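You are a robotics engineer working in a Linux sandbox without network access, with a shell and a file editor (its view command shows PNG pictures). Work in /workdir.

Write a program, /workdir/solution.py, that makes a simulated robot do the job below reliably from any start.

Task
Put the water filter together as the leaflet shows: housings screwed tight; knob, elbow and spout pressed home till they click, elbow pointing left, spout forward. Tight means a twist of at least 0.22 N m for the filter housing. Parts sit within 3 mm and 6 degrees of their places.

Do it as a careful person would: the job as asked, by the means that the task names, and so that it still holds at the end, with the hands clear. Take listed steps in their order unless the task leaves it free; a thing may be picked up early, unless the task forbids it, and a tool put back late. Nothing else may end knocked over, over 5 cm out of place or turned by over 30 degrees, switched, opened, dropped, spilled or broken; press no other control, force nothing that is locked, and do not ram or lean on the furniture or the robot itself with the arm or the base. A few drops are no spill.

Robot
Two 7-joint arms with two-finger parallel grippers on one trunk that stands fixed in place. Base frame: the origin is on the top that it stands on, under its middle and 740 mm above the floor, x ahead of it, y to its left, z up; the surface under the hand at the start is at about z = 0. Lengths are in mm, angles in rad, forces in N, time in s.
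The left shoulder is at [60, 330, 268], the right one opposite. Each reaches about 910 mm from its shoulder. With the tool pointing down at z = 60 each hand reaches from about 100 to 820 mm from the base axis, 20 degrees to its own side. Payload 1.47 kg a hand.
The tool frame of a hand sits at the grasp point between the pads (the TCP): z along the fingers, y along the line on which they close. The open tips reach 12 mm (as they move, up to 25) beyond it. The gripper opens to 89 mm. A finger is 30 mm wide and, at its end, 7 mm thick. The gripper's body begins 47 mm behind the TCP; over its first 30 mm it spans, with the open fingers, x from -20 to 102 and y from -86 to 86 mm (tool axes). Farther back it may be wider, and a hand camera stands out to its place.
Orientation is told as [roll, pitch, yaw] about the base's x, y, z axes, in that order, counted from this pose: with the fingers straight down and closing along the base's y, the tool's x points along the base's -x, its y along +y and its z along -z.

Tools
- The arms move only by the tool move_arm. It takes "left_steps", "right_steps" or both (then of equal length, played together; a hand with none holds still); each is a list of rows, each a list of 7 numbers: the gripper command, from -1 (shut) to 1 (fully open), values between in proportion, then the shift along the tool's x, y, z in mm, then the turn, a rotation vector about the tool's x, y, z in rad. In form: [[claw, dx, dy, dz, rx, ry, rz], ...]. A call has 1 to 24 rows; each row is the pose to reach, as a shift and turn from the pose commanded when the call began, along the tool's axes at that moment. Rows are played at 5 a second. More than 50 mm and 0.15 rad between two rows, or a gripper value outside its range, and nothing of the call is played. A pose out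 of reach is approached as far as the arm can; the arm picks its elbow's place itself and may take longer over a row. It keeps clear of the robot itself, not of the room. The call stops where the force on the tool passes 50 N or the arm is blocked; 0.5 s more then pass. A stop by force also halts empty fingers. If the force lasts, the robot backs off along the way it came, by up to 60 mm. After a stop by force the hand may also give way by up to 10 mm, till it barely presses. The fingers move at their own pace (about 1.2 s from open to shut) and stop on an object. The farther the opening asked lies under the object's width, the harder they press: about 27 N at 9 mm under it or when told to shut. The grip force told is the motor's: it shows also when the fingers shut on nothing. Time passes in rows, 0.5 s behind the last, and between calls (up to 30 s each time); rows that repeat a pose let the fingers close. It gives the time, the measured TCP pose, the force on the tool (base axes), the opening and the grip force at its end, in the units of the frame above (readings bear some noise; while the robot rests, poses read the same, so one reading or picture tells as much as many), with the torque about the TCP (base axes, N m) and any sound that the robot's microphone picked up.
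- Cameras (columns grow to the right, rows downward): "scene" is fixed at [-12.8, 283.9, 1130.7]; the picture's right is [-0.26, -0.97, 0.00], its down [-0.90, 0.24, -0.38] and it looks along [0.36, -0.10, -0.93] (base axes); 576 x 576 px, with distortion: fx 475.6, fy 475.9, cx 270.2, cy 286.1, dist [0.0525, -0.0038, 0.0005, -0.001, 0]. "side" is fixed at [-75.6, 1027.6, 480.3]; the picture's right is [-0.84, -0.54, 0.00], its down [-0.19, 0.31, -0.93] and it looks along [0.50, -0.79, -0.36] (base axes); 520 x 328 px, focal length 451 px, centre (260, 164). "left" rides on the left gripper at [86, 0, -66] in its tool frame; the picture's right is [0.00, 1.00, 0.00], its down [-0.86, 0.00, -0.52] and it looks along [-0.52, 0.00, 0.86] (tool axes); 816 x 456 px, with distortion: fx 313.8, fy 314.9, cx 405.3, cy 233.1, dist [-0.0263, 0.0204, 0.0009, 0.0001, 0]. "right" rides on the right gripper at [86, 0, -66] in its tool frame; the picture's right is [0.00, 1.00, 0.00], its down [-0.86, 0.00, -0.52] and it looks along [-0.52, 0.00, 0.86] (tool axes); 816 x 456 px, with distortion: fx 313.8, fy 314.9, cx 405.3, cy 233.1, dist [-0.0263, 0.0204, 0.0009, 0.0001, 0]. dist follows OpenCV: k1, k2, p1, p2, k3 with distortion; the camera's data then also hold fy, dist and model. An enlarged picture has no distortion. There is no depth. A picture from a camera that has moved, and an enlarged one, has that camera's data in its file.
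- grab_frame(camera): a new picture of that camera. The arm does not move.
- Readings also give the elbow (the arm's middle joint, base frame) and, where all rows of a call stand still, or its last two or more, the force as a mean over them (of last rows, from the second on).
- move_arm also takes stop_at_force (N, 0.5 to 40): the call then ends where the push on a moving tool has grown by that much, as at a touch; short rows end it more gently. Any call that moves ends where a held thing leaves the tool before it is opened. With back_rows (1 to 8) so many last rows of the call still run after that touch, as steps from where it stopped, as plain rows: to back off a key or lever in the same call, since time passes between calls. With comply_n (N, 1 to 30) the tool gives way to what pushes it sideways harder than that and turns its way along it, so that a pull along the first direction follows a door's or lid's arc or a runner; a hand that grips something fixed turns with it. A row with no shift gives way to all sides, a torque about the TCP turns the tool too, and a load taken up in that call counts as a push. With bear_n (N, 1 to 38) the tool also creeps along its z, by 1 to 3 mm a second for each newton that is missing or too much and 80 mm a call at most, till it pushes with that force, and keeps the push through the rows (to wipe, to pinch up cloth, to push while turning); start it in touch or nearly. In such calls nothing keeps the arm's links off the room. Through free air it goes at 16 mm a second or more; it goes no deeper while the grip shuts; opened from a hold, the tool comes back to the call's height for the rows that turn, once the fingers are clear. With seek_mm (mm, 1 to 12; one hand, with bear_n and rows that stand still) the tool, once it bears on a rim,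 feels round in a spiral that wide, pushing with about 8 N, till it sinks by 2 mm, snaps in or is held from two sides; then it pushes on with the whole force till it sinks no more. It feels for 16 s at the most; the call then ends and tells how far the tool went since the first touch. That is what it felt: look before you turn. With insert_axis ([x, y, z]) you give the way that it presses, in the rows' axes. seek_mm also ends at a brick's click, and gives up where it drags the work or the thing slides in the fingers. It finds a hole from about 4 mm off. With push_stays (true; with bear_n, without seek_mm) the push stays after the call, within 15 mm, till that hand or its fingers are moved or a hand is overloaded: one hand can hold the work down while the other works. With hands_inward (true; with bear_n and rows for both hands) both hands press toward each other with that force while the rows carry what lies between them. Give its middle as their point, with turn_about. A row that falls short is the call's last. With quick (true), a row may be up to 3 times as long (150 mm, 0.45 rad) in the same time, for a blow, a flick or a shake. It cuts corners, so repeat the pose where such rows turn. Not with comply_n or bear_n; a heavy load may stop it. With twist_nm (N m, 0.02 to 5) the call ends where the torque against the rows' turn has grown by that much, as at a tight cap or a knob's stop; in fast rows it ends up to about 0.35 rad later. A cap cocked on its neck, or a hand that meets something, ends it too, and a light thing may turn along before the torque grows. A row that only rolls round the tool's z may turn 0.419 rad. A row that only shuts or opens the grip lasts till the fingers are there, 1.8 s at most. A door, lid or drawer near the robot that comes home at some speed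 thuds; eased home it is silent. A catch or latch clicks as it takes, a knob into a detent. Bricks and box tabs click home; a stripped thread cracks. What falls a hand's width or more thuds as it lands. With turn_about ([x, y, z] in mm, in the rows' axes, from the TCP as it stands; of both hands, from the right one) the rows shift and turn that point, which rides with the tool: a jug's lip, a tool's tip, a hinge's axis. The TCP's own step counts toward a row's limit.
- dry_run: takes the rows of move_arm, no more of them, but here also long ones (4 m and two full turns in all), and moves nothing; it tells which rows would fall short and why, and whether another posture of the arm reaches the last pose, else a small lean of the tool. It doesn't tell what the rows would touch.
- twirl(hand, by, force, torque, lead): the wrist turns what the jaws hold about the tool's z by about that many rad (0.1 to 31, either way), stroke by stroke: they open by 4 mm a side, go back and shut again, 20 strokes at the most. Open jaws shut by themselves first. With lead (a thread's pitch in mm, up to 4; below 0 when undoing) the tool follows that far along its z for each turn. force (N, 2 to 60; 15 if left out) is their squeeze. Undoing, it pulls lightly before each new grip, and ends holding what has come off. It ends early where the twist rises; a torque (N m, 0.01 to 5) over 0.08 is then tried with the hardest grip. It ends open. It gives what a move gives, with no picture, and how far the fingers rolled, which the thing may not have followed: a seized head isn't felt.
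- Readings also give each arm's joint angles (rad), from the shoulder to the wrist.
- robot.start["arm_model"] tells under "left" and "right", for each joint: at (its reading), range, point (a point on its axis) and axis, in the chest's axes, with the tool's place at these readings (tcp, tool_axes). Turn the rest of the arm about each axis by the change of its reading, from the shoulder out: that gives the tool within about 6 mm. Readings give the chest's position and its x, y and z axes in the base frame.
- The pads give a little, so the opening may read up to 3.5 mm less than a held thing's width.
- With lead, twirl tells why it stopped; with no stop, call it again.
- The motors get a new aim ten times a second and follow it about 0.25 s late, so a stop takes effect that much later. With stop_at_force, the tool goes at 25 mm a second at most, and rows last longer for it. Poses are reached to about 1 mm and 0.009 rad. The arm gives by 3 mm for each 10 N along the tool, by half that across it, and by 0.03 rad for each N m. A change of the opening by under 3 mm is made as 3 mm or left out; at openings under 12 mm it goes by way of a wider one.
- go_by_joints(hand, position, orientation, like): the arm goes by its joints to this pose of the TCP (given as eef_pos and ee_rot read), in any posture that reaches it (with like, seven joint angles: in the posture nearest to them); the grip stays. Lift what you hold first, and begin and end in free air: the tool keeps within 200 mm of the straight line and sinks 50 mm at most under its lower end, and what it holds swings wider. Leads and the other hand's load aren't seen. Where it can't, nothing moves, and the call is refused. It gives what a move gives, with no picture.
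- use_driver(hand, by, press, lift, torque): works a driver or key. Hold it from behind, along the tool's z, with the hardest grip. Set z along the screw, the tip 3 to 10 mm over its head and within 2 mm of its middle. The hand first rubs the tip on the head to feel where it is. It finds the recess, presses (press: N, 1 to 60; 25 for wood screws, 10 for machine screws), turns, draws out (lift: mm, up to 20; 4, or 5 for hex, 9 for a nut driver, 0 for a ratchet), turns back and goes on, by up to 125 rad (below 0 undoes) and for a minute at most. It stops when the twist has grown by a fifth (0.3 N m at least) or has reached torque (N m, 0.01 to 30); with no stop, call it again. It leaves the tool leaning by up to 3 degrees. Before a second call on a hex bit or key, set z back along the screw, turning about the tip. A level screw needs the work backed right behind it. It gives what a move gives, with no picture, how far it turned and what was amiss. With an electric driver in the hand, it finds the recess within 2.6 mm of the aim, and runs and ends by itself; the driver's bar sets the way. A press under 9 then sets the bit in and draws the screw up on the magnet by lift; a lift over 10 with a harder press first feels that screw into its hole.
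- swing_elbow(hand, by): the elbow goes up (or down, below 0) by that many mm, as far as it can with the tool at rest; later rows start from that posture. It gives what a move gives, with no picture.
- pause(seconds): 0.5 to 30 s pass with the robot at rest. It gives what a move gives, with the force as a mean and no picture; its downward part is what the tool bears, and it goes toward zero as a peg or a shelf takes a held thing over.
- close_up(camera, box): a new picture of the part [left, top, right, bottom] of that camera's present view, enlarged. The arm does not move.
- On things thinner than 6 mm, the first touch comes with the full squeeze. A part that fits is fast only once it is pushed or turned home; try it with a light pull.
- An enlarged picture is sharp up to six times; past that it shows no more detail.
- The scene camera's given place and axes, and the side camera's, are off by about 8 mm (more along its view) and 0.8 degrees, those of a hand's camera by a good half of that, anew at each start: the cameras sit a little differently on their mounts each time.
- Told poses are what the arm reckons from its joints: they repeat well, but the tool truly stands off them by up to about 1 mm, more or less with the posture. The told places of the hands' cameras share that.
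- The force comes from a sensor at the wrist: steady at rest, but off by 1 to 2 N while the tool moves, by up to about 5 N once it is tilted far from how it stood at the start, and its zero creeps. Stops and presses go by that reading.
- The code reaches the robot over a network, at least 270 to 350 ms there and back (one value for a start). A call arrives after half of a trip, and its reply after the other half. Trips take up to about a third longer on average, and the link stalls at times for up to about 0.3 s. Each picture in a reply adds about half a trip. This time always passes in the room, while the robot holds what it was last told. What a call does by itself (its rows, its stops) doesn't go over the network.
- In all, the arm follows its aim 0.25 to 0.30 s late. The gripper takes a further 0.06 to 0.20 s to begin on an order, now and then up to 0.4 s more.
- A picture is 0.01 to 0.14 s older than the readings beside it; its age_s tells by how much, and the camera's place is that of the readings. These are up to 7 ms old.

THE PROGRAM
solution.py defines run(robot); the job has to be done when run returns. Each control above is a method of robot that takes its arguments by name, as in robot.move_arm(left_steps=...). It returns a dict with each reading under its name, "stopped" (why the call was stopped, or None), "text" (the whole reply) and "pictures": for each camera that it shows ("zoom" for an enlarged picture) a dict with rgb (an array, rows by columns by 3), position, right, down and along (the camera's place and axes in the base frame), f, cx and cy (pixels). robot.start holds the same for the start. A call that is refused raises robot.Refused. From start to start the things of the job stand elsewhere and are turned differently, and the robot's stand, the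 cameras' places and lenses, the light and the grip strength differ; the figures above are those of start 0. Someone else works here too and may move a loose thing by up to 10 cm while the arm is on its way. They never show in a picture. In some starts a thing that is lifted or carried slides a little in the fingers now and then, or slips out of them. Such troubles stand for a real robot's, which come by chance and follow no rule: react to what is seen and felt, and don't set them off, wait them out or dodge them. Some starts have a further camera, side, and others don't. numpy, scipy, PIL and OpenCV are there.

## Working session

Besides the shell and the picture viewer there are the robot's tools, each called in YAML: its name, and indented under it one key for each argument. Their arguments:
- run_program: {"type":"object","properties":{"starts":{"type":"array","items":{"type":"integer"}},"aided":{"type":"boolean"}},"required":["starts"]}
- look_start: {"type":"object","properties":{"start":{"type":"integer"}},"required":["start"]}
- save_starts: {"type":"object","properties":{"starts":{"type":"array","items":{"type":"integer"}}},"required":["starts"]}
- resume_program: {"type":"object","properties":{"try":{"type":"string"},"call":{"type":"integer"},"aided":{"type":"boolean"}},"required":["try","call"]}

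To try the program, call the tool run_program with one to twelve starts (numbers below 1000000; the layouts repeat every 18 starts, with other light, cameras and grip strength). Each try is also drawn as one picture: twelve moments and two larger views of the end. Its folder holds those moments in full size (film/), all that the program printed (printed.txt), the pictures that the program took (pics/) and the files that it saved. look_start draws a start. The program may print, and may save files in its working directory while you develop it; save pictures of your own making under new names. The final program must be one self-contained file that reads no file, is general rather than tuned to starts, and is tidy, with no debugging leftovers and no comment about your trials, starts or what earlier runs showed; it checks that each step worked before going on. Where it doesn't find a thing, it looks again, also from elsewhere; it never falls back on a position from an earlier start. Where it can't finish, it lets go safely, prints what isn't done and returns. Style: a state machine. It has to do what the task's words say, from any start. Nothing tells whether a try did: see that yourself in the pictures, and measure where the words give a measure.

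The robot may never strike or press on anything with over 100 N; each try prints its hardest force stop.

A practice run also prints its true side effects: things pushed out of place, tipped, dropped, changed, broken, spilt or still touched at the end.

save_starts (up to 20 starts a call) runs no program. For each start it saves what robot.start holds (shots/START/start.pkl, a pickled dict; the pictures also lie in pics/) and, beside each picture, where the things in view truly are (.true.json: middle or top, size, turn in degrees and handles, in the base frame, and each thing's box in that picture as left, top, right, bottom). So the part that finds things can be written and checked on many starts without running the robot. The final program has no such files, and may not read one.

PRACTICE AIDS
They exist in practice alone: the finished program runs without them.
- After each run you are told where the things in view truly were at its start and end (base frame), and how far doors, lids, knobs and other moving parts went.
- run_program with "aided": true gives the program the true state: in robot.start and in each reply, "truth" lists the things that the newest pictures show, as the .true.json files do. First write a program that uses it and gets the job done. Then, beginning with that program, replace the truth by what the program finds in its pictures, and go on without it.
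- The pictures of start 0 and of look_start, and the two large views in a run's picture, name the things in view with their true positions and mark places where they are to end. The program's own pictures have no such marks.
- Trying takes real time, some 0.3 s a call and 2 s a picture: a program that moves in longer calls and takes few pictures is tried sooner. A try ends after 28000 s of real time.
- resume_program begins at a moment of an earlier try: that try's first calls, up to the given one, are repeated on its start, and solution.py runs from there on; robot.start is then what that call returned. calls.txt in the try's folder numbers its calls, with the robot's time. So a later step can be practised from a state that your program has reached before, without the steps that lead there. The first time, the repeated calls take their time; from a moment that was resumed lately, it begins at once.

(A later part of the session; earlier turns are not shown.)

```bash
cd /workdir/dev; sed -n 308,462p pa_job.py
```

```text
    def poise_over(self, point):
        """Let go of the part and bring the shut fingertips 8 mm over a point."""
        self.let_go()
        self.go(raised(self.arm.aim, 12))
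        self.arm.set_opening(0)
        corners = apply(self.arm.aim, [(x, 0, tip_reach(0)) for x in (-12, 12)])
        tip = corners[corners[:, 2] < corners[:, 2].min() + 3].mean(0)
        self.go(frame(point + 8 * Z - tip) @ self.arm.aim, step=12)

    def tighten(self, zero):
        """Turn on in small steps; tell whether the twist has reached the measure."""
        self.arm.call("pause", self.arm.aim, seconds=0.5)
        for _ in range(14):
            if self.arm.read("torque")[2] - zero > self.TIGHT:
                return True
            self.arm.play([(0, 0, 0, 0, 0, 0.025)] * 3)
        return False

    def let_go(self):
        """Open the fingers and draw them back off the part."""
        self.held = None
        if self.arm.opening < self.grip.width + SPARE - 2:
            self.arm.set_opening(self.grip.width + SPARE)
        self.go(backed(self.arm.aim, self.grip.way_out(self.part.kind)), step=12)

    # ---- Looking ----

    def look(self, arm, around=None):
        view = arm.look(around)
        return view.behind(moved(arm.pose @ self.held, self.part.kind.solids)) if self.holds(arm) else view

    def look_round(self, point, height, around=None):
        """Views of a point from up to three sides, by the arm that has the most room there."""
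        covers = Solids([solid for solid in self.room.solids() if Solids([solid]).gap(point[None]) > 20])

        def poses_for(arm):
            obstacles, chosen = self.obstacles(arm, self.room.solids()), {}
            for rise, slant, yaw in itertools.product((0, 60, 120), (0.55, 0.2), all_round(12)):
                eye = point + (height + rise) * (Z - np.tan(slant) * turn(Z, yaw)[:3, 0])
                pose = looking_from(eye, yaw, slant)
                if all(np.cos(yaw - other) < 0.1 for other in chosen) and not covers.hides(eye, point[None])[0]:
                    angles, leeway = arm.linkage.solve(pose)
                    if leeway[0] > 0.1 and arm.gaps(angles, obstacles, self.riding_points(arm))[0] > 25:
                        chosen[yaw] = pose
            return [*chosen.values()][:3]

        choice = [self.arm] if self.held is not None else sorted(self.arms, key=lambda arm: -arm.side * point[1])
        arm, poses = max(((arm, poses_for(arm)) for arm in choice), key=lambda entry: min(len(entry[1]), 2))
        self.change_to(arm)
        return self.look_from(arm, poses, around)

    def look_from(self, arm, poses, around=None):
        """Views from those of the poses that the arm can get to."""
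        views = []
        for pose in poses:
            with contextlib.suppress(NoWay):
                self.travel(arm, pose)
                if not self.holds(arm) and arm.opening < 50:
                    arm.set_opening(FULL_OPENING)
                views.append(self.look(arm, around))
        return views

    def find_again(self, thing, view, spread, least=0.33):
        """Refine a thing's pose from a close view; if the base is hardly in view it is taken to be where it was."""
        found = fit_middle(thing.kind, thing.pose, spread, [view.behind(self.room.covers(without=[thing]))])
        if thing is self.room.base and found.expected < 100 and found.count < 40:
            return
        if found.merit < least or found.pose[:3, 2] @ thing.pose[:3, 2] < 0:
            self.room.mistrust(thing)
            self.trouble = thing.middle
            raise Setback(f"the {thing.kind.name} is not where it was")
        thing.pose = found.pose

    def find_host(self, way):
        """Look at what is to take the part; it may be off by this way."""
        host = self.host
        if host.kind is HOLDER:
            view = self.look(self.arm, box_corners(host.skin.min(0) - 15, host.skin.max(0) + 15))
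            self.find_again(host, view, (way, way, 2, 0, 0, 0), least=0.2)
        elif host.kind is not FLOOR:
            host.pose = levelled(host.pose)
            self.find_again(host, self.look(self.arm), (way, way, 2, 0.01, 0.01, way / 200), least=0.3)

    def measure_hold(self, slide=6.0):
        """See how the part sits in the fingers; it may have slid or swung between them."""
        kind, pinch, tool = self.part.kind, frame(self.grip.point), self.arm.pose
        start = tool @ self.held @ pinch
        view = self.arm.look(np.r_[apply(tool @ self.held, kind.skin), apply(raised(tool @ self.held, -12), kind.skin)])
        closing = tool[:3, 1]
        level = unit(np.cross(closing, Z))
        shape, axes = moved_shape(inverse(pinch), kind.shape), np.c_[level, closing, np.cross(level, closing)]
        twist = 0 if kind.is_round else 0.08
        found = fit(shape, start, (4, 1.5, slide, 0.04, 0.1, twist), [view], axes)
        for drop in (0, 14) if found.merit < 0.45 and slide > 1 else ():
            other = fit(shape, raised(start, -drop), (7, 1.5, 10, 0.04, 0.35, twist), [view], axes)
            if other.merit > max(0.45, found.merit + 0.15) and other.count > found.count:
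                found = other
        if found.merit > 0.15:
            self.held = inverse(tool) @ found.pose @ inverse(pinch)

    def sight_socket(self):
        """Hold the spout beside its socket, and measure both in one enlarged picture."""
        arm, base = self.arm, self.host
        aside = inverse(self.held)[:2, 1]
        self.go(self.over_place(self.goal.entry + 5, beside=26 * unit(aside * np.sign(aside.sum()))))
        self.measure_hold(slide=0.3)
        spout, socket = arm.pose @ self.held, base.pose @ frame((*OUTLET, 0))
        view = arm.look(np.r_[apply(spout, box_corners((-12, -12, -14), (12, 12, 35))),
                              apply(socket, box_corners((-14, -14, 32), (14, 14, 48)))])
        level = (3, 3, 0, 0, 0, 0)
        found = fit(SOCKET, socket, level, [view.behind(moved(spout, SPOUT.solids))], grain=0.2)
        if found.merit > 0.25:
            base.pose = found.pose @ inverse(socket) @ base.pose
        found = fit(SPOUT.shape, spout, level, [view], grain=0.2)
        if found.merit > 0.25:
            self.held = inverse(arm.pose) @ found.pose

    # ---- The states ----

    def on_calibrate(self):
        """Take both arms out of the way, and see how their cameras sit on the hands."""
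        for arm in sorted(self.arms, key=lambda arm: -arm.pose[2, 3]):
            self.park(arm)
        for arm in self.arms:
            arm.set_opening(FULL_OPENING)
            views = []
            for station in STATIONS[-2:]:
                self.travel(arm, station_pose(arm, *station))
                views += [arm.look(apply(arm.pose, box_corners((-16, 44 * side, -25), (16, 59 * side, 13))))
                          for side in (1, -1)]
            found = fit_mount(views, arm.opening)
            if found.merit > 0.5:
                arm.mount = found.pose
            self.park(arm)
        return State.SURVEY

    def on_survey(self):
        """Look for the filter and the parts that it still lacks: where something went wrong, then all over."""
        parts = [goal.kind for goal in self.steps[self.held is not None:]]
        needed = {self.step.kind} if self.setbacks else set(parts)
        views = []
        for stations in ([], STATIONS, FURTHER_STATIONS):
            if stations:
                for arm in sorted(self.arms, key=lambda arm: arm is not self.arm):
                    views += self.look_from(arm, [station_pose(arm, *station) for station in stations])
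                    self.park(arm)
            elif self.trouble is not None:
                views += self.look_round(self.trouble, 270)
            if views:
                self.room.survey(views, parts, self.step)
                if self.is_base_known() and all(len(self.room.all(kind)) >= parts.count(kind) for kind in needed):
                    break
        self.trouble = None
        if not self.is_base_known():
```

```bash
cd /workdir/dev; cat p6_things.py p7_room.py
```

```text
# --------------------------------------------------------------------------------------
# The things of the job. A part's frame has z up as it sits on the base, and x the way it points.
# --------------------------------------------------------------------------------------


@dataclass(eq=False)
class Kind:
    name: str
    edges: list
    solids: list
    rests: list = field(default_factory=lambda: [frame()])      # how it can lie on a level floor
    yaws: np.ndarray = field(default_factory=lambda: all_round(36))     # the turns under which it is looked for
    marks: tuple = ()       # what is to be in view when it takes a part
    is_round: bool = False
    hides_itself: bool = False

    def shape(self):
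        return self_hidden(self.edges, self.solids) if self.hides_itself else self.edges

    def skin(self):
        return skin(self.solids, 8)

    def middle(self):
        return (self.skin.min(0) + self.skin.max(0)) / 2


@dataclass(eq=False)
class Thing:
    kind: Kind
    pose: np.ndarray
    is_sure: bool = True        # whether it is well known where and how it lies

    @property
    def solids(self):
        return moved(self.pose, self.kind.solids)

    @property
    def skin(self):
        return apply(self.pose, self.kind.skin)

    @property
    def middle(self):
        return apply(self.pose, self.kind.middle)


def on_side(radius, length):
    return frame((-length / 2, 0, radius)) @ turn(Y, np.pi / 2)


def on_head(length):
    return frame(length * Z) @ turn(Y, np.pi)


def cartridge(name, colour):
    if colour == "dark":
        shape = drum(colour, 18.75, 0.5, 85.5)
    else:
        shape = drum(colour, 18.9, 0.5, 10, faces=(-1,)) + drum(colour, 18.9, 76, 85.7, faces=(1,))
        shape += [("any", flanks(18.75, 12, 74))]
    shape += [("dark", circle(86 * Z, 6.3)), ("dark", circle(0 * Z, 6.3, -1))]
    return Kind(name, shape, [post(19, 0, 86)], [frame(), on_side(19, 86)], is_round=True)


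def flat_rests(radius, middle):
    return [frame(radius * Z) @ turn(X, side * np.pi / 2) @ frame(-np.array(middle)) for side in (1, -1)]


PORTS = {"sediment": (-85, 14), "carbon": (0, 14), "mineral": (85, 14)}
PORT_COLOURS = {"sediment": "yellow", "carbon": "dark", "mineral": "green"}
INLET, OUTLET, STEM = (-147, 14), (147, 14), (42.5, -47)

KNOB = Kind("knob",
            [*itertools.product(("blue", "any"), (ridges([(12.6, 0), (12.5, 15.5), (9.2, 18)]), flanks(12.55, 1, 14.5))),
             ("any", circle(0 * Z, 3.7, -1))],
            [post(12.5, 0, 18)], [frame(), on_side(12.5, 18), on_head(18)], is_round=True)
SEAL = Kind("seal", [("red", rims(29, 0.25, 2.75)), ("red", rims(23.5, 0, 3.75, side=-1))],
            [post(29, 0, 5)], [frame(4 * Z)], is_round=True)
CARTRIDGES = {name: cartridge(f"{name} cartridge", colour) for name, colour in PORT_COLOURS.items()}
HOUSING = Kind("housing",
               drum("blue", 28.2, 0.7, 17.5, faces=(-1,)) + drum("blue", 28.2, 98, 102, faces=(1,))
               + [("any", flanks(27.8, 22, 95))],
               [post(28, 0, 105)], [frame(), on_side(28, 105), on_head(105)], is_round=True)


def cap_evidence(pose, views):
    """From 1, if a housing's cap is where this pose has it, to -1, if it is at the other end.

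    At the cap the end face is blue and the wall just beside it clear; at the mouth it is the other way round.
    """
    outward, votes = round_about(10)[0], []
    for view, (end, facing) in itertools.product(views, ((105, 1), (0, -1))):
        for points, normals, sign in ((end * Z + 12 * outward, facing * Z, facing),
                                      ((end - 12 * facing) * Z + 28 * outward, outward, -facing)):
            points = apply(pose, points)
            seen = view.shows(points) & (np.sum(normals @ pose[:3, :3].T * unit(view.eye - points), 1) > 0.25)
            votes += [*sign * np.clip(view.sample("blue", view.project(points)[None])[0] - 1.1, -1, 1)[seen]]
    return sum(votes) / (len(votes) + 8)


PLUG = [("any", flanks(5, -12, -2))]
ELBOW = Kind("elbow",
             PLUG + [("any", flanks(9, 1, 10)), ("any", rims(9, 0, 27.25)), ("any", circle(30 * Z, 7)),
                     ("any", tube(spaced((11, 0, 20), (21, 0, 20), 1.5), 8))]
             + moved_shape(frame(20 * Z) @ turn(Y, np.pi / 2), drum("blue", 7, 22.5, 26, faces=(1,))),
             [post(5, -14, 0), post(9, 0, 30), rod(8.5, (0, 0, 20), (26, 0, 20))],
             flat_rests(9, (0, 0, 15)), hides_itself=True)

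BEND = np.linspace(np.pi, 0, 25)
SPOUT_PIPE = np.r_[spaced(38 * Z, 111 * Z, 4), np.c_[30 + 30 * np.cos(BEND), 0 * BEND, 115 + 30 * np.sin(BEND)],
                   spaced((60, 0, 111), (60, 0, 102), 4)]
SPOUT = Kind("spout",
             PLUG + [("any", flanks(9, 1, 27)), ("any", rims(9, 0, 28, faces=(-1,))), ("any", tube(SPOUT_PIPE, 5))],
             [post(5, -14, 0), post(9, 0, 35), post(5, 35, 116), post(5, 100, 116, x=60)]
             + [rod(5, start, end) for start, end in zip(SPOUT_PIPE[19:43:6], SPOUT_PIPE[25:44:6])],
             flat_rests(7, (20, 0, 80)), hides_itself=True)

SOCKET = [("any", rims(11, 32, 47.6)), ("any", circle(47.6 * Z, 5.15))]
PLATE = block((-165, -63, 0), (165, 63, 32), is_floor=True)
BASE = Kind(
    "base",
    [("plain", side) for side in oblong(31 * Z, 164.2, 62.2, 6, step=8, seen_from=-1)]
    + [(PORT_COLOURS[name], side) for name, (x, _) in PORTS.items()
       for side in oblong(np.array([x, -25.3, 32]), 24.6, 5.2, 2, step=2)]
    + [edge for port in PORTS.values() for edge in moved_shape(
        frame((*port, 0)), [("any", circle(46 * Z, 21.1)), ("any", flanks(6, 48, 59))])]
    + [edge for socket in (INLET, OUTLET) for edge in moved_shape(frame((*socket, 0)), SOCKET)]
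    + moved_shape(frame((*STEM, 0)), [("any", rims(8, 32, 35))]),
    [PLATE, post(8, 32, 46, *STEM), post(11, 32, 48, *INLET), post(11, 32, 48, *OUTLET)]
    + [replace(post(22.5, 32, 46, *port), is_floor=True) for port in PORTS.values()]
    + [post(6, 46, 62, *port) for port in PORTS.values()],
    yaws=all_round(120), marks=tuple(itertools.product(np.linspace(-160, 160, 9), (-60, -25, 60), [33])),
    hides_itself=True)

TRAY = Kind(
    "tray",
    [("plain", side) for side in oblong(0 * Z, 159, 119, 25, step=8, seen_from=1)
     + oblong(12 * Z, 160, 120, 25, step=8, seen_from=-1)],
    [block((-160, -120, 0), (160, 120, 4), is_floor=True)]
    + [block(np.multiply(low, (sign, sign, 1)), np.multiply(high, (sign, sign, 1))) for sign in (1, -1)
       for low, high in (((156, -120, 0), (160, 120, 12)), ((-160, 116, 0), (160, 120, 12)))],
    yaws=all_round(60) / 2)
HOLDER = Kind("holder", drum("any", 12, -16, 0, faces=(1,)) + [("any", circle(0 * Z, 5.5))], [post(12, -16, 0)])
HOLDERS = {ELBOW: frame((0, -42, 20)) @ turn(Z, -np.pi / 2), SPOUT: frame((100, -44, 20)) @ turn(Z, -np.pi / 2)}

LEAFLET = Kind(
    "leaflet",
    [("plain", line(-200 * Y, 200 * Y, -X, step=10))]
    + [("plain", line((5, side * 210, 10), (46, side * 210, 90), side * Y, step=6)) for side in (1, -1)],
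    [*moved(turn(Y, -1.1), [block((0, -212, -60), (300, 212, 3))]), block((60, -212, 0), (160, 212, 110))],
    yaws=np.linspace(-0.5, 0.5, 21))
WALL = Kind("wall", [], [block((-5, -2000, -100), (500, 2000, 1500))])
FLOOR = Kind("floor", [], [])


# --------------------------------------------------------------------------------------
# The room: what stands where
# --------------------------------------------------------------------------------------

TABLE_TOP = block((-300, -2000, -100), (1200, 2000, 0), is_floor=True)
MAST = [post(62, 0, 170), rod(30, (-20, 0, 100), (-200, 0, 600))]
UNSEEN_ROOM = [block((600, -2000, 0), (900, 2000, 1500)), block((-200, -2000, 0), (900, 2000, 190)),
               block((480, -2000, 0), (900, 2000, 270))]       # kept clear of until the room is seen
PARTS = [SEAL, HOUSING, CARTRIDGES["sediment"], CARTRIDGES["mineral"], KNOB, CARTRIDGES["carbon"], SPOUT, ELBOW]
LEANING = (9, 9, 9, 0.4, 0.4, 0.3)     # how far a part that leans on something may be off a level rest


def fit_middle(kind, start, spread, views, **manner):
    """Fit a thing's pose, turning it about its middle; a housing's outline is tried both ways round."""
    middle = frame(kind.middle * (kind in PARTS))
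    shape, back = moved_shape(inverse(middle), kind.shape), inverse(middle)
    found = fit(shape, start @ middle, spread, views, **manner)
    if kind is HOUSING and found.merit > 0.25 and cap_evidence(found.pose @ back, views) < 0.3:
        found = max(found, fit(shape, found.pose @ turn(Y, np.pi), spread, views, **manner),
                    key=lambda either: either.merit + 0.15 * cap_evidence(either.pose @ back, views))
    return replace(found, pose=found.pose @ back)


def fit_afresh(kind, start, spread, views, grain):
    """Fit a thing that may not be there at all; a part counts less if it hardly stands out."""
    found = fit_middle(kind, start, spread, views, grain=grain)
    if kind in PARTS and found.merit > 0.38:
        found.support -= 1.5 * max(0.18 - standing_out(kind.shape, found, views, grain), 0)
    return found


class Room:
    def __init__(self, fixtures):
        self.fixtures = [TABLE_TOP, *MAST, *fixtures]
        self.table = None
        self.assembly = BASE
        self.things = []
        self.phantoms = []      # things that a close look did not bear out

    def all(self, kind):
        return [thing for thing in self.things if thing.kind is kind]

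    @property
    def base(self):
        return next(iter(self.all(self.assembly)), None)

    def solids(self, without=()):
        if self.table is None:
            return self.fixtures + UNSEEN_ROOM
        return self.fixtures + [solid for thing in self.things if thing not in without for solid in thing.solids]

    def fixed_solids(self):
        return self.solids(without=[thing for thing in self.things if thing.kind not in (WALL, LEAFLET, TRAY)])

    def covers(self, without=()):
        return [solid for solid in self.solids(without) if solid.pose[2, 3] + solid.half[2] > 8]

    def floor_height(self, point):
        """The height of the table, tray, plate or boss under a point."""
        return max(solid.pose[2, 3] + solid.half[2] for solid in self.solids() if solid.is_floor
                   and np.all(np.abs(apply(inverse(solid.pose), point)[:2]) < solid.half[:2]))

    def is_vacant(self, kind, pose, step=None):
        """Whether a thing could be at this pose; the step's part may be on the fitting that takes it."""
        thing, solids = Thing(kind, raised(pose, 3)), self.solids()
        if step and kind is step.kind and self.base:
            solids = self.solids(without=[self.base]) + off_axis(self.base.solids, self.base.pose @ step.places[0])
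        return (Solids(solids).gap(thing.middle[None]) > 0
                and all(np.linalg.norm(other.middle - thing.middle) > 20 for other in self.all(kind)))

    def free_spots(self, part, arms, count=8):
        """Spots on a level floor, with room all round and within easy reach, the nearest to the part first."""
        others = Solids([replace(solid, is_floor=False) for solid in self.covers(without=[part])])
        low, high = self.table
        spots = [np.array([x, y, 0]) for x in np.arange(200, high[0] - 150, 30)
                 for y in np.arange(low[1] + 90, high[1] - 90, 30)
                 if all(280 < np.linalg.norm((x, y) - arm.linkage.shoulder[:2]) < 620 for arm in arms)]
        spots = [spot + self.floor_height(spot) * Z for spot in spots
                 if others.gap(spot + np.outer((8, 50, 100), Z), enough=80) > 62]
        spots.sort(key=lambda spot: np.linalg.norm(spot - part.middle))
        chosen = []
        for spot in spots:
            if all(np.linalg.norm(spot - other) > 70 for other in chosen):
                chosen.append(spot)
        return chosen[:count]

    def free_holders(self, part):
        others = [thing for thing in self.things if thing.kind in HOLDERS and thing is not part]
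        return [holder for holder in self.all(HOLDER) if all(distance(other.pose, holder.pose) > 8 for other in others)]

    def mistrust(self, thing):
        thing.is_sure = False
        if thing.kind in PARTS:
            self.phantoms.append(Thing(thing.kind, thing.pose))

    def credit(self, kind, found):
        """A fit's merit, less what close looks at the same place have said against it."""
        middle = Thing(kind, found.pose).middle
        return found.merit - 0.06 * sum(np.linalg.norm(other.middle - middle) < 15
                                        for other in self.phantoms if other.kind is kind)

    def seeds(self, kind, plan, level, count, step, rests=None):
        """The likeliest poses for a kind of thing that lies on a floor of about this height."""
        for rest in rests or kind.rests:
            yaws = [0] if kind.is_round and abs(rest[2, 2]) > 0.9 else kind.yaws
            poses = plan.matches(kind.shape, raised(rest, level), yaws)
            poses = (raised(pose, self.floor_height(pose[:3, 3]) - level) for pose in poses)
            poses = itertools.islice((pose for pose in poses if self.is_vacant(kind, pose, step)), 8 * count)
            yield from sorted(poses, key=lambda pose: -likeness(kind.shape, pose, plan.views, 3.0))[:count]

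    def hints(self, kind, step):
        """Poses where a kind of part belongs: in its holder, or on its way into its seat."""
        poses = [tray.pose @ turn(Z, yaw) @ HOLDERS[kind]
                 for tray in self.all(TRAY) for yaw in (0, np.pi) if kind in HOLDERS]
        if kind is step.kind and self.base:
            poses += [raised(self.base.pose @ step.places[0], height) for height in (1, 7, 14)]
        return poses

    def add(self, kind, found):
        """Take a fit for true; a part found in its holder tells where the holders are."""
        is_sure = kind not in PARTS or kind is not KNOB and found.pose[2, 2] > 0.998 and found.merit > 0.5
        self.things.append(Thing(kind, found.pose, is_sure))
        for tray, yaw in itertools.product(self.all(TRAY), (0, np.pi)):
            rack = tray.pose @ turn(Z, yaw)
            if kind in HOLDERS and distance(rack @ HOLDERS[kind], found.pose) < 10 and not self.all(HOLDER):
                self.things += [Thing(HOLDER, rack @ place) for place in HOLDERS.values()]

    def find(self, kind, wanted, views, former, step):
        """Add things of a kind till there are so many, as far as the views show them."""
        views = [view.behind(self.covers()) for view in views]
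        low, high = self.table
        plan = Plan(views, (high[0] - 330, low[1]) if kind is LEAFLET else low - 10, high + 10)
        is_part = kind not in (LEAFLET, self.assembly, TRAY)
        spread = (8, 8, 6, 0.04, 0.04, 0.15) if is_part else (6, 6, 1, 0.003, 0.003, 0.04)
        known = [thing.pose for thing in former if thing.kind is kind] + self.hints(kind, step)
        fits = []

        def leaning():
            for found in sorted(fits, key=lambda found: -self.credit(kind, found))[:12]:
                if self.is_vacant(kind, found.pose, step):
                    yield from (raised(found.pose, height) for height in (4, 14))

        searches = [(known, spread, 0.5), (self.seeds(kind, plan, 3, wanted + 3, step), spread, 0.46),
                    (self.seeds(kind, plan, 32, 8, step), spread, 0.46), (leaning() if is_part else [], LEANING, 0.38)]
        for seeds, spread, least in searches:
            if len(self.all(kind)) < wanted:
                fits += [fit_afresh(kind, seed, spread, views, 0.9) for seed in seeds]
            for found in sorted(fits, key=lambda found: -self.credit(kind, found)):
                if len(self.all(kind)) < wanted and self.credit(kind, found) > least:
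                    if self.is_vacant(kind, found.pose, step):
                        self.add(kind, found)

    def find_closely(self, part, views, step):
        """Find out from close views how a part lies; tell whether it is there at all."""
        kind = part.kind
        self.things.remove(part)
        views = [view.behind(self.covers()) for view in views]
        plan = Plan(views, part.middle[:2] - 45, part.middle[:2] + 45)
        seeds = [part.pose, *self.seeds(kind, plan, self.floor_height(part.middle), 2, step)]
        fits = [fit_afresh(kind, seed, (6, 6, 6, 0.1, 0.1, 0.15), views, 0.4) for seed in seeds]
        if max(found.merit for found in fits) < 0.55:
            fits += [fit_afresh(kind, found.pose, LEANING, views, 0.4) for found in fits]
        found = max(fits, key=lambda found: found.merit)
        if found.merit < 0.38:
            self.mistrust(part)
            return False
        self.things.append(Thing(kind, found.pose))
        return True

    def is_in_sight(self, thing, views):
        point = thing.middle[None]
        return any(distance(view.pose, thing.pose) < 600 and view.shows(point, border=40)[0] for view in views)

    def survey(self, views, parts, step):
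        """Find the table, what stands on it, and these kinds of part, each as often as it is listed.

        What is known stays as it is where the views don't show it.
        """
        if self.table is None:
            plan = Plan([view.behind(self.fixtures[1:]) for view in views], (-150, -950), (900, 950))
            self.table = plan.extent("green")
            self.things = [Thing(WALL, frame(self.table[1][0] * X))]
        base = self.base
        former = [thing for thing in self.things
                  if (thing is base or thing.kind in PARTS) and self.is_in_sight(thing, views)]
        self.things = [thing for thing in self.things if thing not in former]
        for kind, wanted in ((LEAFLET, 1), (self.assembly, 1), (TRAY, 2)):
            self.find(kind, wanted, views, former, step)
        if base and not self.base:
            self.things.append(replace(base, is_sure=False))
        for kind in PARTS:
            self.find(kind, parts.count(kind), views, former, step)
```

```bash
cd /workdir/dev; cat p8_arm.py p9_plan.py
```

```text
# --------------------------------------------------------------------------------------
# The arms
# --------------------------------------------------------------------------------------


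class Setback(Exception):
    """A step did not go as it should."""


class NoWay(Setback):
    """An arm cannot get to a pose."""


class Linkage:
    """An arm's kinematics, for many postures at once."""

    def __init__(self, model, chest):
        self.home = np.array(model["at"])
        self.low, self.high = np.array(model["range"]).T
        self.points = apply(chest, model["point"])
        self.axes = unit(np.array(model["axis"]) @ chest[:3, :3].T)
        self.tool = chest @ frame(model["tcp"], Rotation.from_matrix(np.transpose(model["tool_axes"])).as_matrix())
        self.shoulder = self.points[0]

    def forward(self, angles):
        """The tool's poses, and each joint's place and axis."""
        angles = np.atleast_2d(angles)
        chain, points, axes = np.tile(np.eye(4), (len(angles), 1, 1)), [], []
        for point, axis, change in zip(self.points, self.axes, (angles - self.home).T):
            points.append(chain[:, :3, :3] @ point + chain[:, :3, 3])
            axes.append(chain[:, :3, :3] @ axis)
            joint = np.tile(np.eye(4), (len(angles), 1, 1))
            joint[:, :3, :3] = Rotation.from_rotvec(change[:, None] * axis).as_matrix()
            joint[:, :3, 3] = point - joint[:, :3, :3] @ point
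            chain = chain @ joint
        return chain @ self.tool, np.stack(points, 1), np.stack(axes, 1)

    def solve(self, poses):
        """Elbow-up postures for the poses, and how far each is from a limit (below 0: out of reach).

        The elbow swings aside only as far as it takes to keep the last joint off its stops.
        """
        poses = np.reshape(poses, (-1, 4, 4))
        wrist = poses[:, :3, 3] - 240 * poses[:, :3, 2] - self.shoulder
        angles = np.tile([0.0, 0.0, 0.0, 1.8, 0.0, 1.3, 0.0], (len(poses), 1))
        angles[:, 0] = np.arctan2(wrist[:, 1], wrist[:, 0]) * self.axes[0, 2]
        misses, slopes = self.misses(angles, poses)
        angles[:, 6] = np.sum(misses[:, 3:] * slopes[:, 6, 3:], 1)
        angles, leeway = self.settle(angles, poses, fixed=2)
        most = self.high[6] - 0.2
        if (cramped := np.abs(angles[:, 6]) > most).any():
            angles[:, 6] = np.clip(angles[:, 6], -most, most)
            angles[cramped], leeway[cramped] = self.settle(angles[cramped], poses[cramped], fixed=6)
        return angles, leeway

    def misses(self, angles, poses):
        """The shift and turn that each posture lacks, and how each joint moves the tool."""
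        tool, points, axes = self.forward(angles)
        twist = Rotation.from_matrix(poses[:, :3, :3] @ tool[:, :3, :3].transpose(0, 2, 1)).as_rotvec()
        return (np.c_[(poses[:, :3, 3] - tool[:, :3, 3]) / 300, twist],
                np.concatenate([np.cross(axes, tool[:, None, :3, 3] - points) / 300, axes], 2))

    def settle(self, angles, poses, fixed):
        """Damped least squares, with one joint held."""
        for _ in range(30):
            misses, slopes = self.misses(angles, poses)
            slopes[:, fixed] = 0
            step = np.linalg.solve(slopes @ slopes.transpose(0, 2, 1) + 1e-3 * np.eye(7),
                                   slopes @ misses[..., None])[..., 0]
            angles = angles + step / np.maximum(np.abs(step).max(1, keepdims=True) / 0.4, 1)
            angles[:, 3] = np.clip(angles[:, 3], 0.05, 3.14)
        angles = (angles + np.pi) % (2 * np.pi) - np.pi
        leeway = np.minimum(angles - self.low, self.high - angles).min(1)
        return angles, np.where(np.linalg.norm(misses, axis=1) < 3e-3, leeway, -1.0)

    def bones(self, angles):
        """The tool's poses, and the shoulder, elbow, wrist and flange of each posture."""
        tool, points, _ = self.forward(angles)
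        return tool, points[:, [0, 3, 5, 6]]


class Arm:
    LINK_RADIUS = 62.0
    BERTH = 60.0        # that the other arm has to give it
    LEVERS = np.array([550, 550, 350, 450, 250, 300, 110])     # mm of travel for a rad of each joint

    def __init__(self, robot, name, readings, sounds):
        self.robot, self.name, self.readings, self.sounds = robot, name, readings, sounds
        chest = frame(readings["chest position"], np.transpose(readings["chest axes"]))
        self.linkage = Linkage(readings["arm_model"][name], chest)
        self.side = np.sign(self.linkage.shoulder[1])
        self.mount = CAMERA_MOUNT
        self.claw = 1.0
        self.aim = self.pose        # the pose that the motors were last told
        self.lens = readings["pictures"][name]
        aside = frame(self.linkage.shoulder * (1, 1, 0) + 400 * Z) @ turn(Z, 1.45 * self.side) @ frame(380 * X)
        self.parking = aside @ turn(Z, np.pi) @ DOWN
        self.parked = self.linkage.solve(self.parking)[0][0]

    def read(self, name):
        return np.array(self.readings[f"{self.name}_{name}"], float)

    @property
    def pose(self):
        return frame(self.read("eef_pos"), Rotation.from_euler("xyz", self.read("ee_rot")).as_matrix()) @ DOWN

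    @property
    def opening(self):
        return float(self.read("opening"))

    def solids(self, angles=None):
        """The room that the robot keeps free round the arm."""
        tool, bones = self.linkage.bones(self.read("joint angles") if angles is None else angles)
        links = [rod(self.LINK_RADIUS, start, end) for start, end in zip(bones[0], bones[0, 1:])]
        hand = moved(tool[0], HAND_BODY + finger_solids(self.opening))
        return [replace(solid, half=solid.half + self.BERTH)
                for solid in [post(self.LINK_RADIUS, 0, 270, *self.linkage.shoulder[:2]), *links, *hand]]

    def gaps(self, angles, obstacles, points):
        """The room left round the arm, and round the points that ride on its tool, in each posture."""
        found = []
        for tool, (_, elbow, wrist, flange) in zip(*self.linkage.bones(angles)):
            balls = np.r_[np.linspace(elbow, wrist, 7), [flange]]
            radii = self.LINK_RADIUS + np.array([10, 3, 0, 0, 0, 0, 0, -15])
            found.append(min(obstacles.gap(apply(tool, points)), obstacles.gap(balls, radii)))
        return np.array(found)

    def call(self, control, aim=None, **arguments):
        """Run one of the robot's controls; tell why it was stopped, if it was."""
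        reply = getattr(self.robot, control)(**arguments)
        self.readings.update(reply)
        self.aim = self.pose if aim is None or reply["stopped"] else aim
        self.sounds += re.findall(r"snap|click|pop", " ".join(re.findall(r"heard: (.*)", reply["text"])))
        return reply["stopped"]

    def play(self, steps, **manner):
        rows = [[self.claw, *map(float, step)] for step in steps]
        aim = None if "bear_n" in manner else self.aim @ frame(rows[-1][1:4]) @ turn(rows[-1][4:], 1)
        return self.call("move_arm", aim, **{f"{self.name}_steps": rows}, **manner)

    def go(self, goal, step=25.0, **manner):
        """Move the tool straight to the goal."""
        while True:
            change = inverse(self.aim) @ goal
            whole = np.r_[change[:3, 3], rotvec(change)]
            count = 1 + int(max(np.linalg.norm(whole[:3]) / step, np.linalg.norm(whole[3:]) / 0.12))
            stopped = self.play([whole * k / count for k in range(1, min(count, 24) + 1)], **manner)
            if stopped or count <= 24:
                return stopped

    def routes(self, start, goal, obstacles, points):
        """Rows of postures that lead from one posture to another clear of the obstacles; the roomy and short first."""
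        def stops_over(angles):
            tool = self.linkage.forward(angles)[0][0]
            inward = unit((self.linkage.shoulder - tool[:3, 3]) * (1, 1, 0))
            stops, leeway = self.linkage.solve([frame(up * Z + back * inward) @ tool for up, back in
                                                ((70, 0), (70, 90), (140, -70), (200, 0), (200, 130), (260, 260))])
            return [stop for stop in stops[leeway > 0.05] if self.gaps(stop, obstacles, points)[0] > 20]

        @functools.lru_cache(None)
        def margin(one, other):
            """The room left along a leg, but for the stretches where it leaves or nears a tight place."""
            path = np.linspace(one, other, 3 + int(np.linalg.norm(np.subtract(other, one) * self.LEVERS) / 20))
            gaps = self.gaps(path, obstacles, points)
            ramp = 2.5 * np.arange(len(path)) - 3
            return np.min(gaps[gaps < np.minimum(gaps[0] + ramp, gaps[-1] + ramp[::-1])], initial=np.inf)

        ways = [[tuple(angles) for angles in (start, first, second, goal) if angles is not None]
                for first in [None, self.parked, *stops_over(start)] for second in [None, *stops_over(goal)]]
        ways.sort(key=lambda way: np.linalg.norm(np.diff(way, axis=0) * self.LEVERS, axis=1).sum() + 50 * len(way))
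        for least, way in itertools.product((20, 10), ways):
            if all(margin(one, other) >= least for one, other in zip(way, way[1:])):
                yield [stop for one, other in zip(way, way[1:])
                       for stop in np.linspace(one, other, 2 + int(abs(other[0] - one[0]) / 1.2))[1:]]

    def travel(self, goal, obstacles, points):
        """Go by the joints to a pose of the tool; rise a little whenever there is no way from where it is."""
        angles, leeway = self.linkage.solve(goal)
        if leeway[0] < 0:
            raise NoWay(f"the {self.name} arm does not reach there")
        for attempt in range(4):
            routes = self.routes(self.read("joint angles"), angles[0], obstacles, points)
            stops = next(itertools.islice(routes, attempt // 2, None), None)
            if stops and self.follow(stops, goal):
                return
            if stopped := self.go(raised(self.aim, 40)):
                raise Setback(stopped)
        raise NoWay(f"the {self.name} arm has no clear way")

    def follow(self, stops, goal):
        """Go through the postures; tell whether the robot took them all."""
        for stop, pose in zip(stops, [*self.linkage.forward(stops)[0][:-1], goal]):
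            orientation = Rotation.from_matrix((pose @ DOWN)[:3, :3]).as_euler("xyz")
            try:
                stopped = self.call("go_by_joints", pose, hand=self.name, position=pose[:3, 3].tolist(),
                                    orientation=orientation.tolist(), like=stop.tolist())
            except self.robot.Refused:
                return False
            if stopped:
                raise Setback(stopped)
        return True

    def ease(self, free):
        """Give way to what pushes the tool, till the force reads as it did in free air."""
        push = self.read("wrist_force") - free
        if np.linalg.norm(push) > 3:
            self.go(frame(push * (0.15, 0.15, 0.38)) @ self.aim)
            self.aim = self.pose

    def set_opening(self, opening):
        self.claw = float(np.clip(2 * opening / FULL_OPENING - 1, -1, 1))
        self.play([np.zeros(6)])

    def look(self, around=None):
        """A picture at rest: the whole view, or the part of it round some points, enlarged."""
        self.call("pause", seconds=0.5)
        pose, fingers = self.pose @ self.mount, [Solids(moved(self.pose, finger_solids(self.opening)))]
        if around is None:
            return View(self.robot.grab_frame(camera=self.name)["pictures"][self.name], pose, fingers)
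        whole = View(self.lens, pose)
        pixels = whole.project(around)
        low, high = pixels.min(0), pixels.max(0)
        size = whole.size * np.clip(np.max((high - low + 16) / whole.size), 1 / 6, 1)
        corner = np.clip((low + high - size) / 2, 0, whole.size - size)
        box = [int(value) for value in (*corner, *(corner + size))]
        return View(self.robot.close_up(camera=self.name, box=box)["pictures"]["zoom"], pose, fingers)



# --------------------------------------------------------------------------------------
# Grips, and choosing where an arm has room for them
# --------------------------------------------------------------------------------------

SPARE = 14.0        # how much wider than a part the fingers open for it
AMPLE = 22.0        # more room than this is worth nothing
STROKE = 1.3        # how far the hand turns a housing at a time


@dataclass(eq=False)
class Grip:
    point: np.ndarray       # where the fingers pinch, in the part's frame
    tool: np.ndarray        # the tool's pose in the part's frame
    width: float            # the opening while the part is held
    cost: float             # how much more room it must leave than the plainest grip to be chosen

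    @property
    def is_straight(self):
        return self.tool[2, 2] < -0.999

    def way_out(self, kind):
        """How far the tool has to back off till the fingertips are clear of the part."""
        points = apply(inverse(self.tool), kind.skin)
        return tip_reach(self.width) - points[np.abs(points[:, 0]) < 25, 2].min() + 12

    def lookout(self, kind, pose):
        """The tool's pose from which a part is looked at before the hand comes down."""
        way_out = self.way_out(kind)
        return raised(backed(pose @ self.tool, way_out), max(35, 105 - way_out))


def grips(point, width, depth, pitches=(0,), shifts=(0,), turns=(0,), cost=0.0):
    """Grips with the fingertips depth beyond the point, pitched either way about the line on which they close.

    A shift above 0 brings the fingertips' lower corner toward the point.
    """
    return [Grip(np.array(point, float),
                 frame(point) @ turn(Z, yaw) @ turn(Y, side * pitch) @ DOWN
                 @ frame((side * shift, 0, depth - tip_reach(width))),
                 width, cost + 10 * pitch + 0.3 * abs(shift))
            for pitch in pitches for shift in shifts for yaw in turns for side in ((1, -1) if pitch or shift else (1,))]


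def stub_grips(rolls):
    """Grips on the elbow's stub alone, with the hand rolled about it."""
    return [Grip(np.array([18.0, 0, 20]),
                 frame((25, 0, 20)) @ turn(X, side * roll) @ turn(Z, yaw) @ DOWN @ frame((6 - tip_reach(17)) * Z), 17, 6)
            for roll in rolls for side in (1, -1) for yaw in BOTH_SIDES]


def clear_views(choice, kind, point):
    """The grips that keep the hand off a part and leave the camera a view of a point on it."""
    body, cover = Solids(HAND_BODY), Solids([solid for solid in kind.solids if solid.pose[2, 3] > 100])
    return [grip for grip in choice if body.gap(apply(inverse(grip.tool), kind.skin)) > 5
            and not cover.hides((grip.tool @ CAMERA_MOUNT)[:3, 3], np.array([point], float))[0]]


BOTH_SIDES, CROSSWISE = (0, np.pi), (np.pi / 2, -np.pi / 2)
GRIPS = {
    KNOB: grips((0, 0, 10), 25, 6, shifts=(0, 8)) + grips((0, 0, 10), 25, 3, (0.3, 0.5), (0, 7))
    + grips((0, 0, 8), 25, 0, (0.78,)) + grips((0, 0, 12), 25, 0, (0.78,), cost=4)
    + grips((0, 0, 9), 25, 8, (1.57,), (0, 8, -8)) + grips((0, 0, 6), 25, 0, (2.36,)),
    SEAL: [grip for side in (1, -1) for pitch, shift in ((0.3, 9), (0.55, 12))
           for grip in grips((0, 26 * side, 3), 6.5, 0.5, (pitch,), (shift,))],
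    HOUSING: grips((0, 0, 88), 56, 13) + grips((0, 0, 72), 56, 12, (0.3, 0.6, 0.8, 1.0, 1.2))
    + grips((0, 0, 85), 56, 12, (1.45,)) + grips((0, 0, 52), 56, 14, (1.57,))
    + grips((0, 0, 30), 56, 12, (2.0, 2.4)),
    ELBOW: grips((0, 0, 20), 18, 8, turns=BOTH_SIDES) + grips((0, 0, 20), 18, 6, (0.25, 0.5), turns=BOTH_SIDES)
    + grips((8.5, 0, 20), 35, 5, (0.78,), (-9,), CROSSWISE) + grips((8.5, 0, 20), 35, 7, (1.57,), turns=CROSSWISE)
    + stub_grips((0.45, 0.7)),
    SPOUT: clear_views(grips((0, 0, 105), 10, 12, (0, 0.25), turns=BOTH_SIDES)
                       + grips((0, 0, 120), 10, 12, (0, 0.25, 0.5), turns=BOTH_SIDES, cost=4)
                       + grips((0, 0, 20), 18, 5, (0.78,), (-9,), CROSSWISE)
                       + grips((0, 0, 20), 18, 7, (1.57,), turns=CROSSWISE), SPOUT, (0, 0, 0)),
    BASE: grips((*PORTS["carbon"], 41), 45, 6, turns=all_round(12)),
    **dict.fromkeys(CARTRIDGES.values(), grips((0, 0, 72), 38, 13)
                    + grips((0, 0, 62), 38, 6, (0.3, 0.6, 0.8, 1.0, 1.2)) + grips((0, 0, 43), 38, 12, (1.57,))),
}


def spins(kind, pose, count=24):
    """The poses in which a part is the same as in this one; a leaning part's first has its y level."""
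    if not kind.is_round:
        return [pose]
    start = np.arctan2(pose[2, 1], pose[2, 0]) if abs(pose[2, 2]) < 0.98 else 0.0
    return [pose @ turn(Z, start + angle) for angle in all_round(count)]


def best_place(arm, kind, grip, places, obstacles, sights, rise, stroke=0.0):
    """The merit and the index of the part's place where the arm has the best room and view with this grip.

    The hand has to come down to it from rise above, and to turn there by stroke.
    """
    tools = np.reshape(places, (-1, 4, 4)) @ grip.tool
    fingers = np.r_[finger_skin(grip.width + SPARE), finger_skin(grip.width)]
    slopes = np.abs(tools[:, 2, 1] - grip.tool[2, 1])       # of the line on which the fingers close
    indices = [index for index, tool in enumerate(tools) if tool[2, 2] < -0.05 and slopes[index] < 0.35
               and obstacles.gap(apply(tool, fingers), enough=2) > 1.5]
    if not indices:
        return -np.inf, None
    way_out, tools = grip.way_out(kind), tools[indices]
    paths = np.array([[tool, backed(tool, way_out), raised(tool, rise / 2), raised(tool, rise),
                       raised(backed(tool, way_out), 35),
                       *(tool @ turn(Z, share * stroke) for share in (0.33, 0.67, 1) if stroke)] for tool in tools])
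    angles, leeway = arm.linkage.solve(paths)
    angles, leeway = angles.reshape(len(paths), -1, 7), leeway.reshape(len(paths), -1).min(1)
    ease = (8 * np.minimum(leeway, 0.5) - 30 * slopes[indices] - grip.cost
            - np.maximum(0, -arm.side * tools[:, 1, 3]) / 25)
    best = -np.inf, None
    for k in np.argsort(-ease):
        if ease[k] + AMPLE + 7 < best[0]:
            break
        swung = np.abs(angles[k, :, 2]).max() > 0.01
        if leeway[k] > 0.1 and np.ptp(angles[k, :, 6]) < 2 and not (swung and stroke):
            gap = arm.gaps(angles[k], obstacles, hand_skin(grip.width + SPARE)).min()
            seen = View(arm.lens, paths[k, 2] @ arm.mount, [obstacles]).shows(sights(places[indices[k]]), 20).mean()
            merit = ease[k] + min(gap, AMPLE) + 8 * seen - 3 * swung
            if gap > 1.5 and merit > best[0]:
                best = merit, indices[k]
    return best
```

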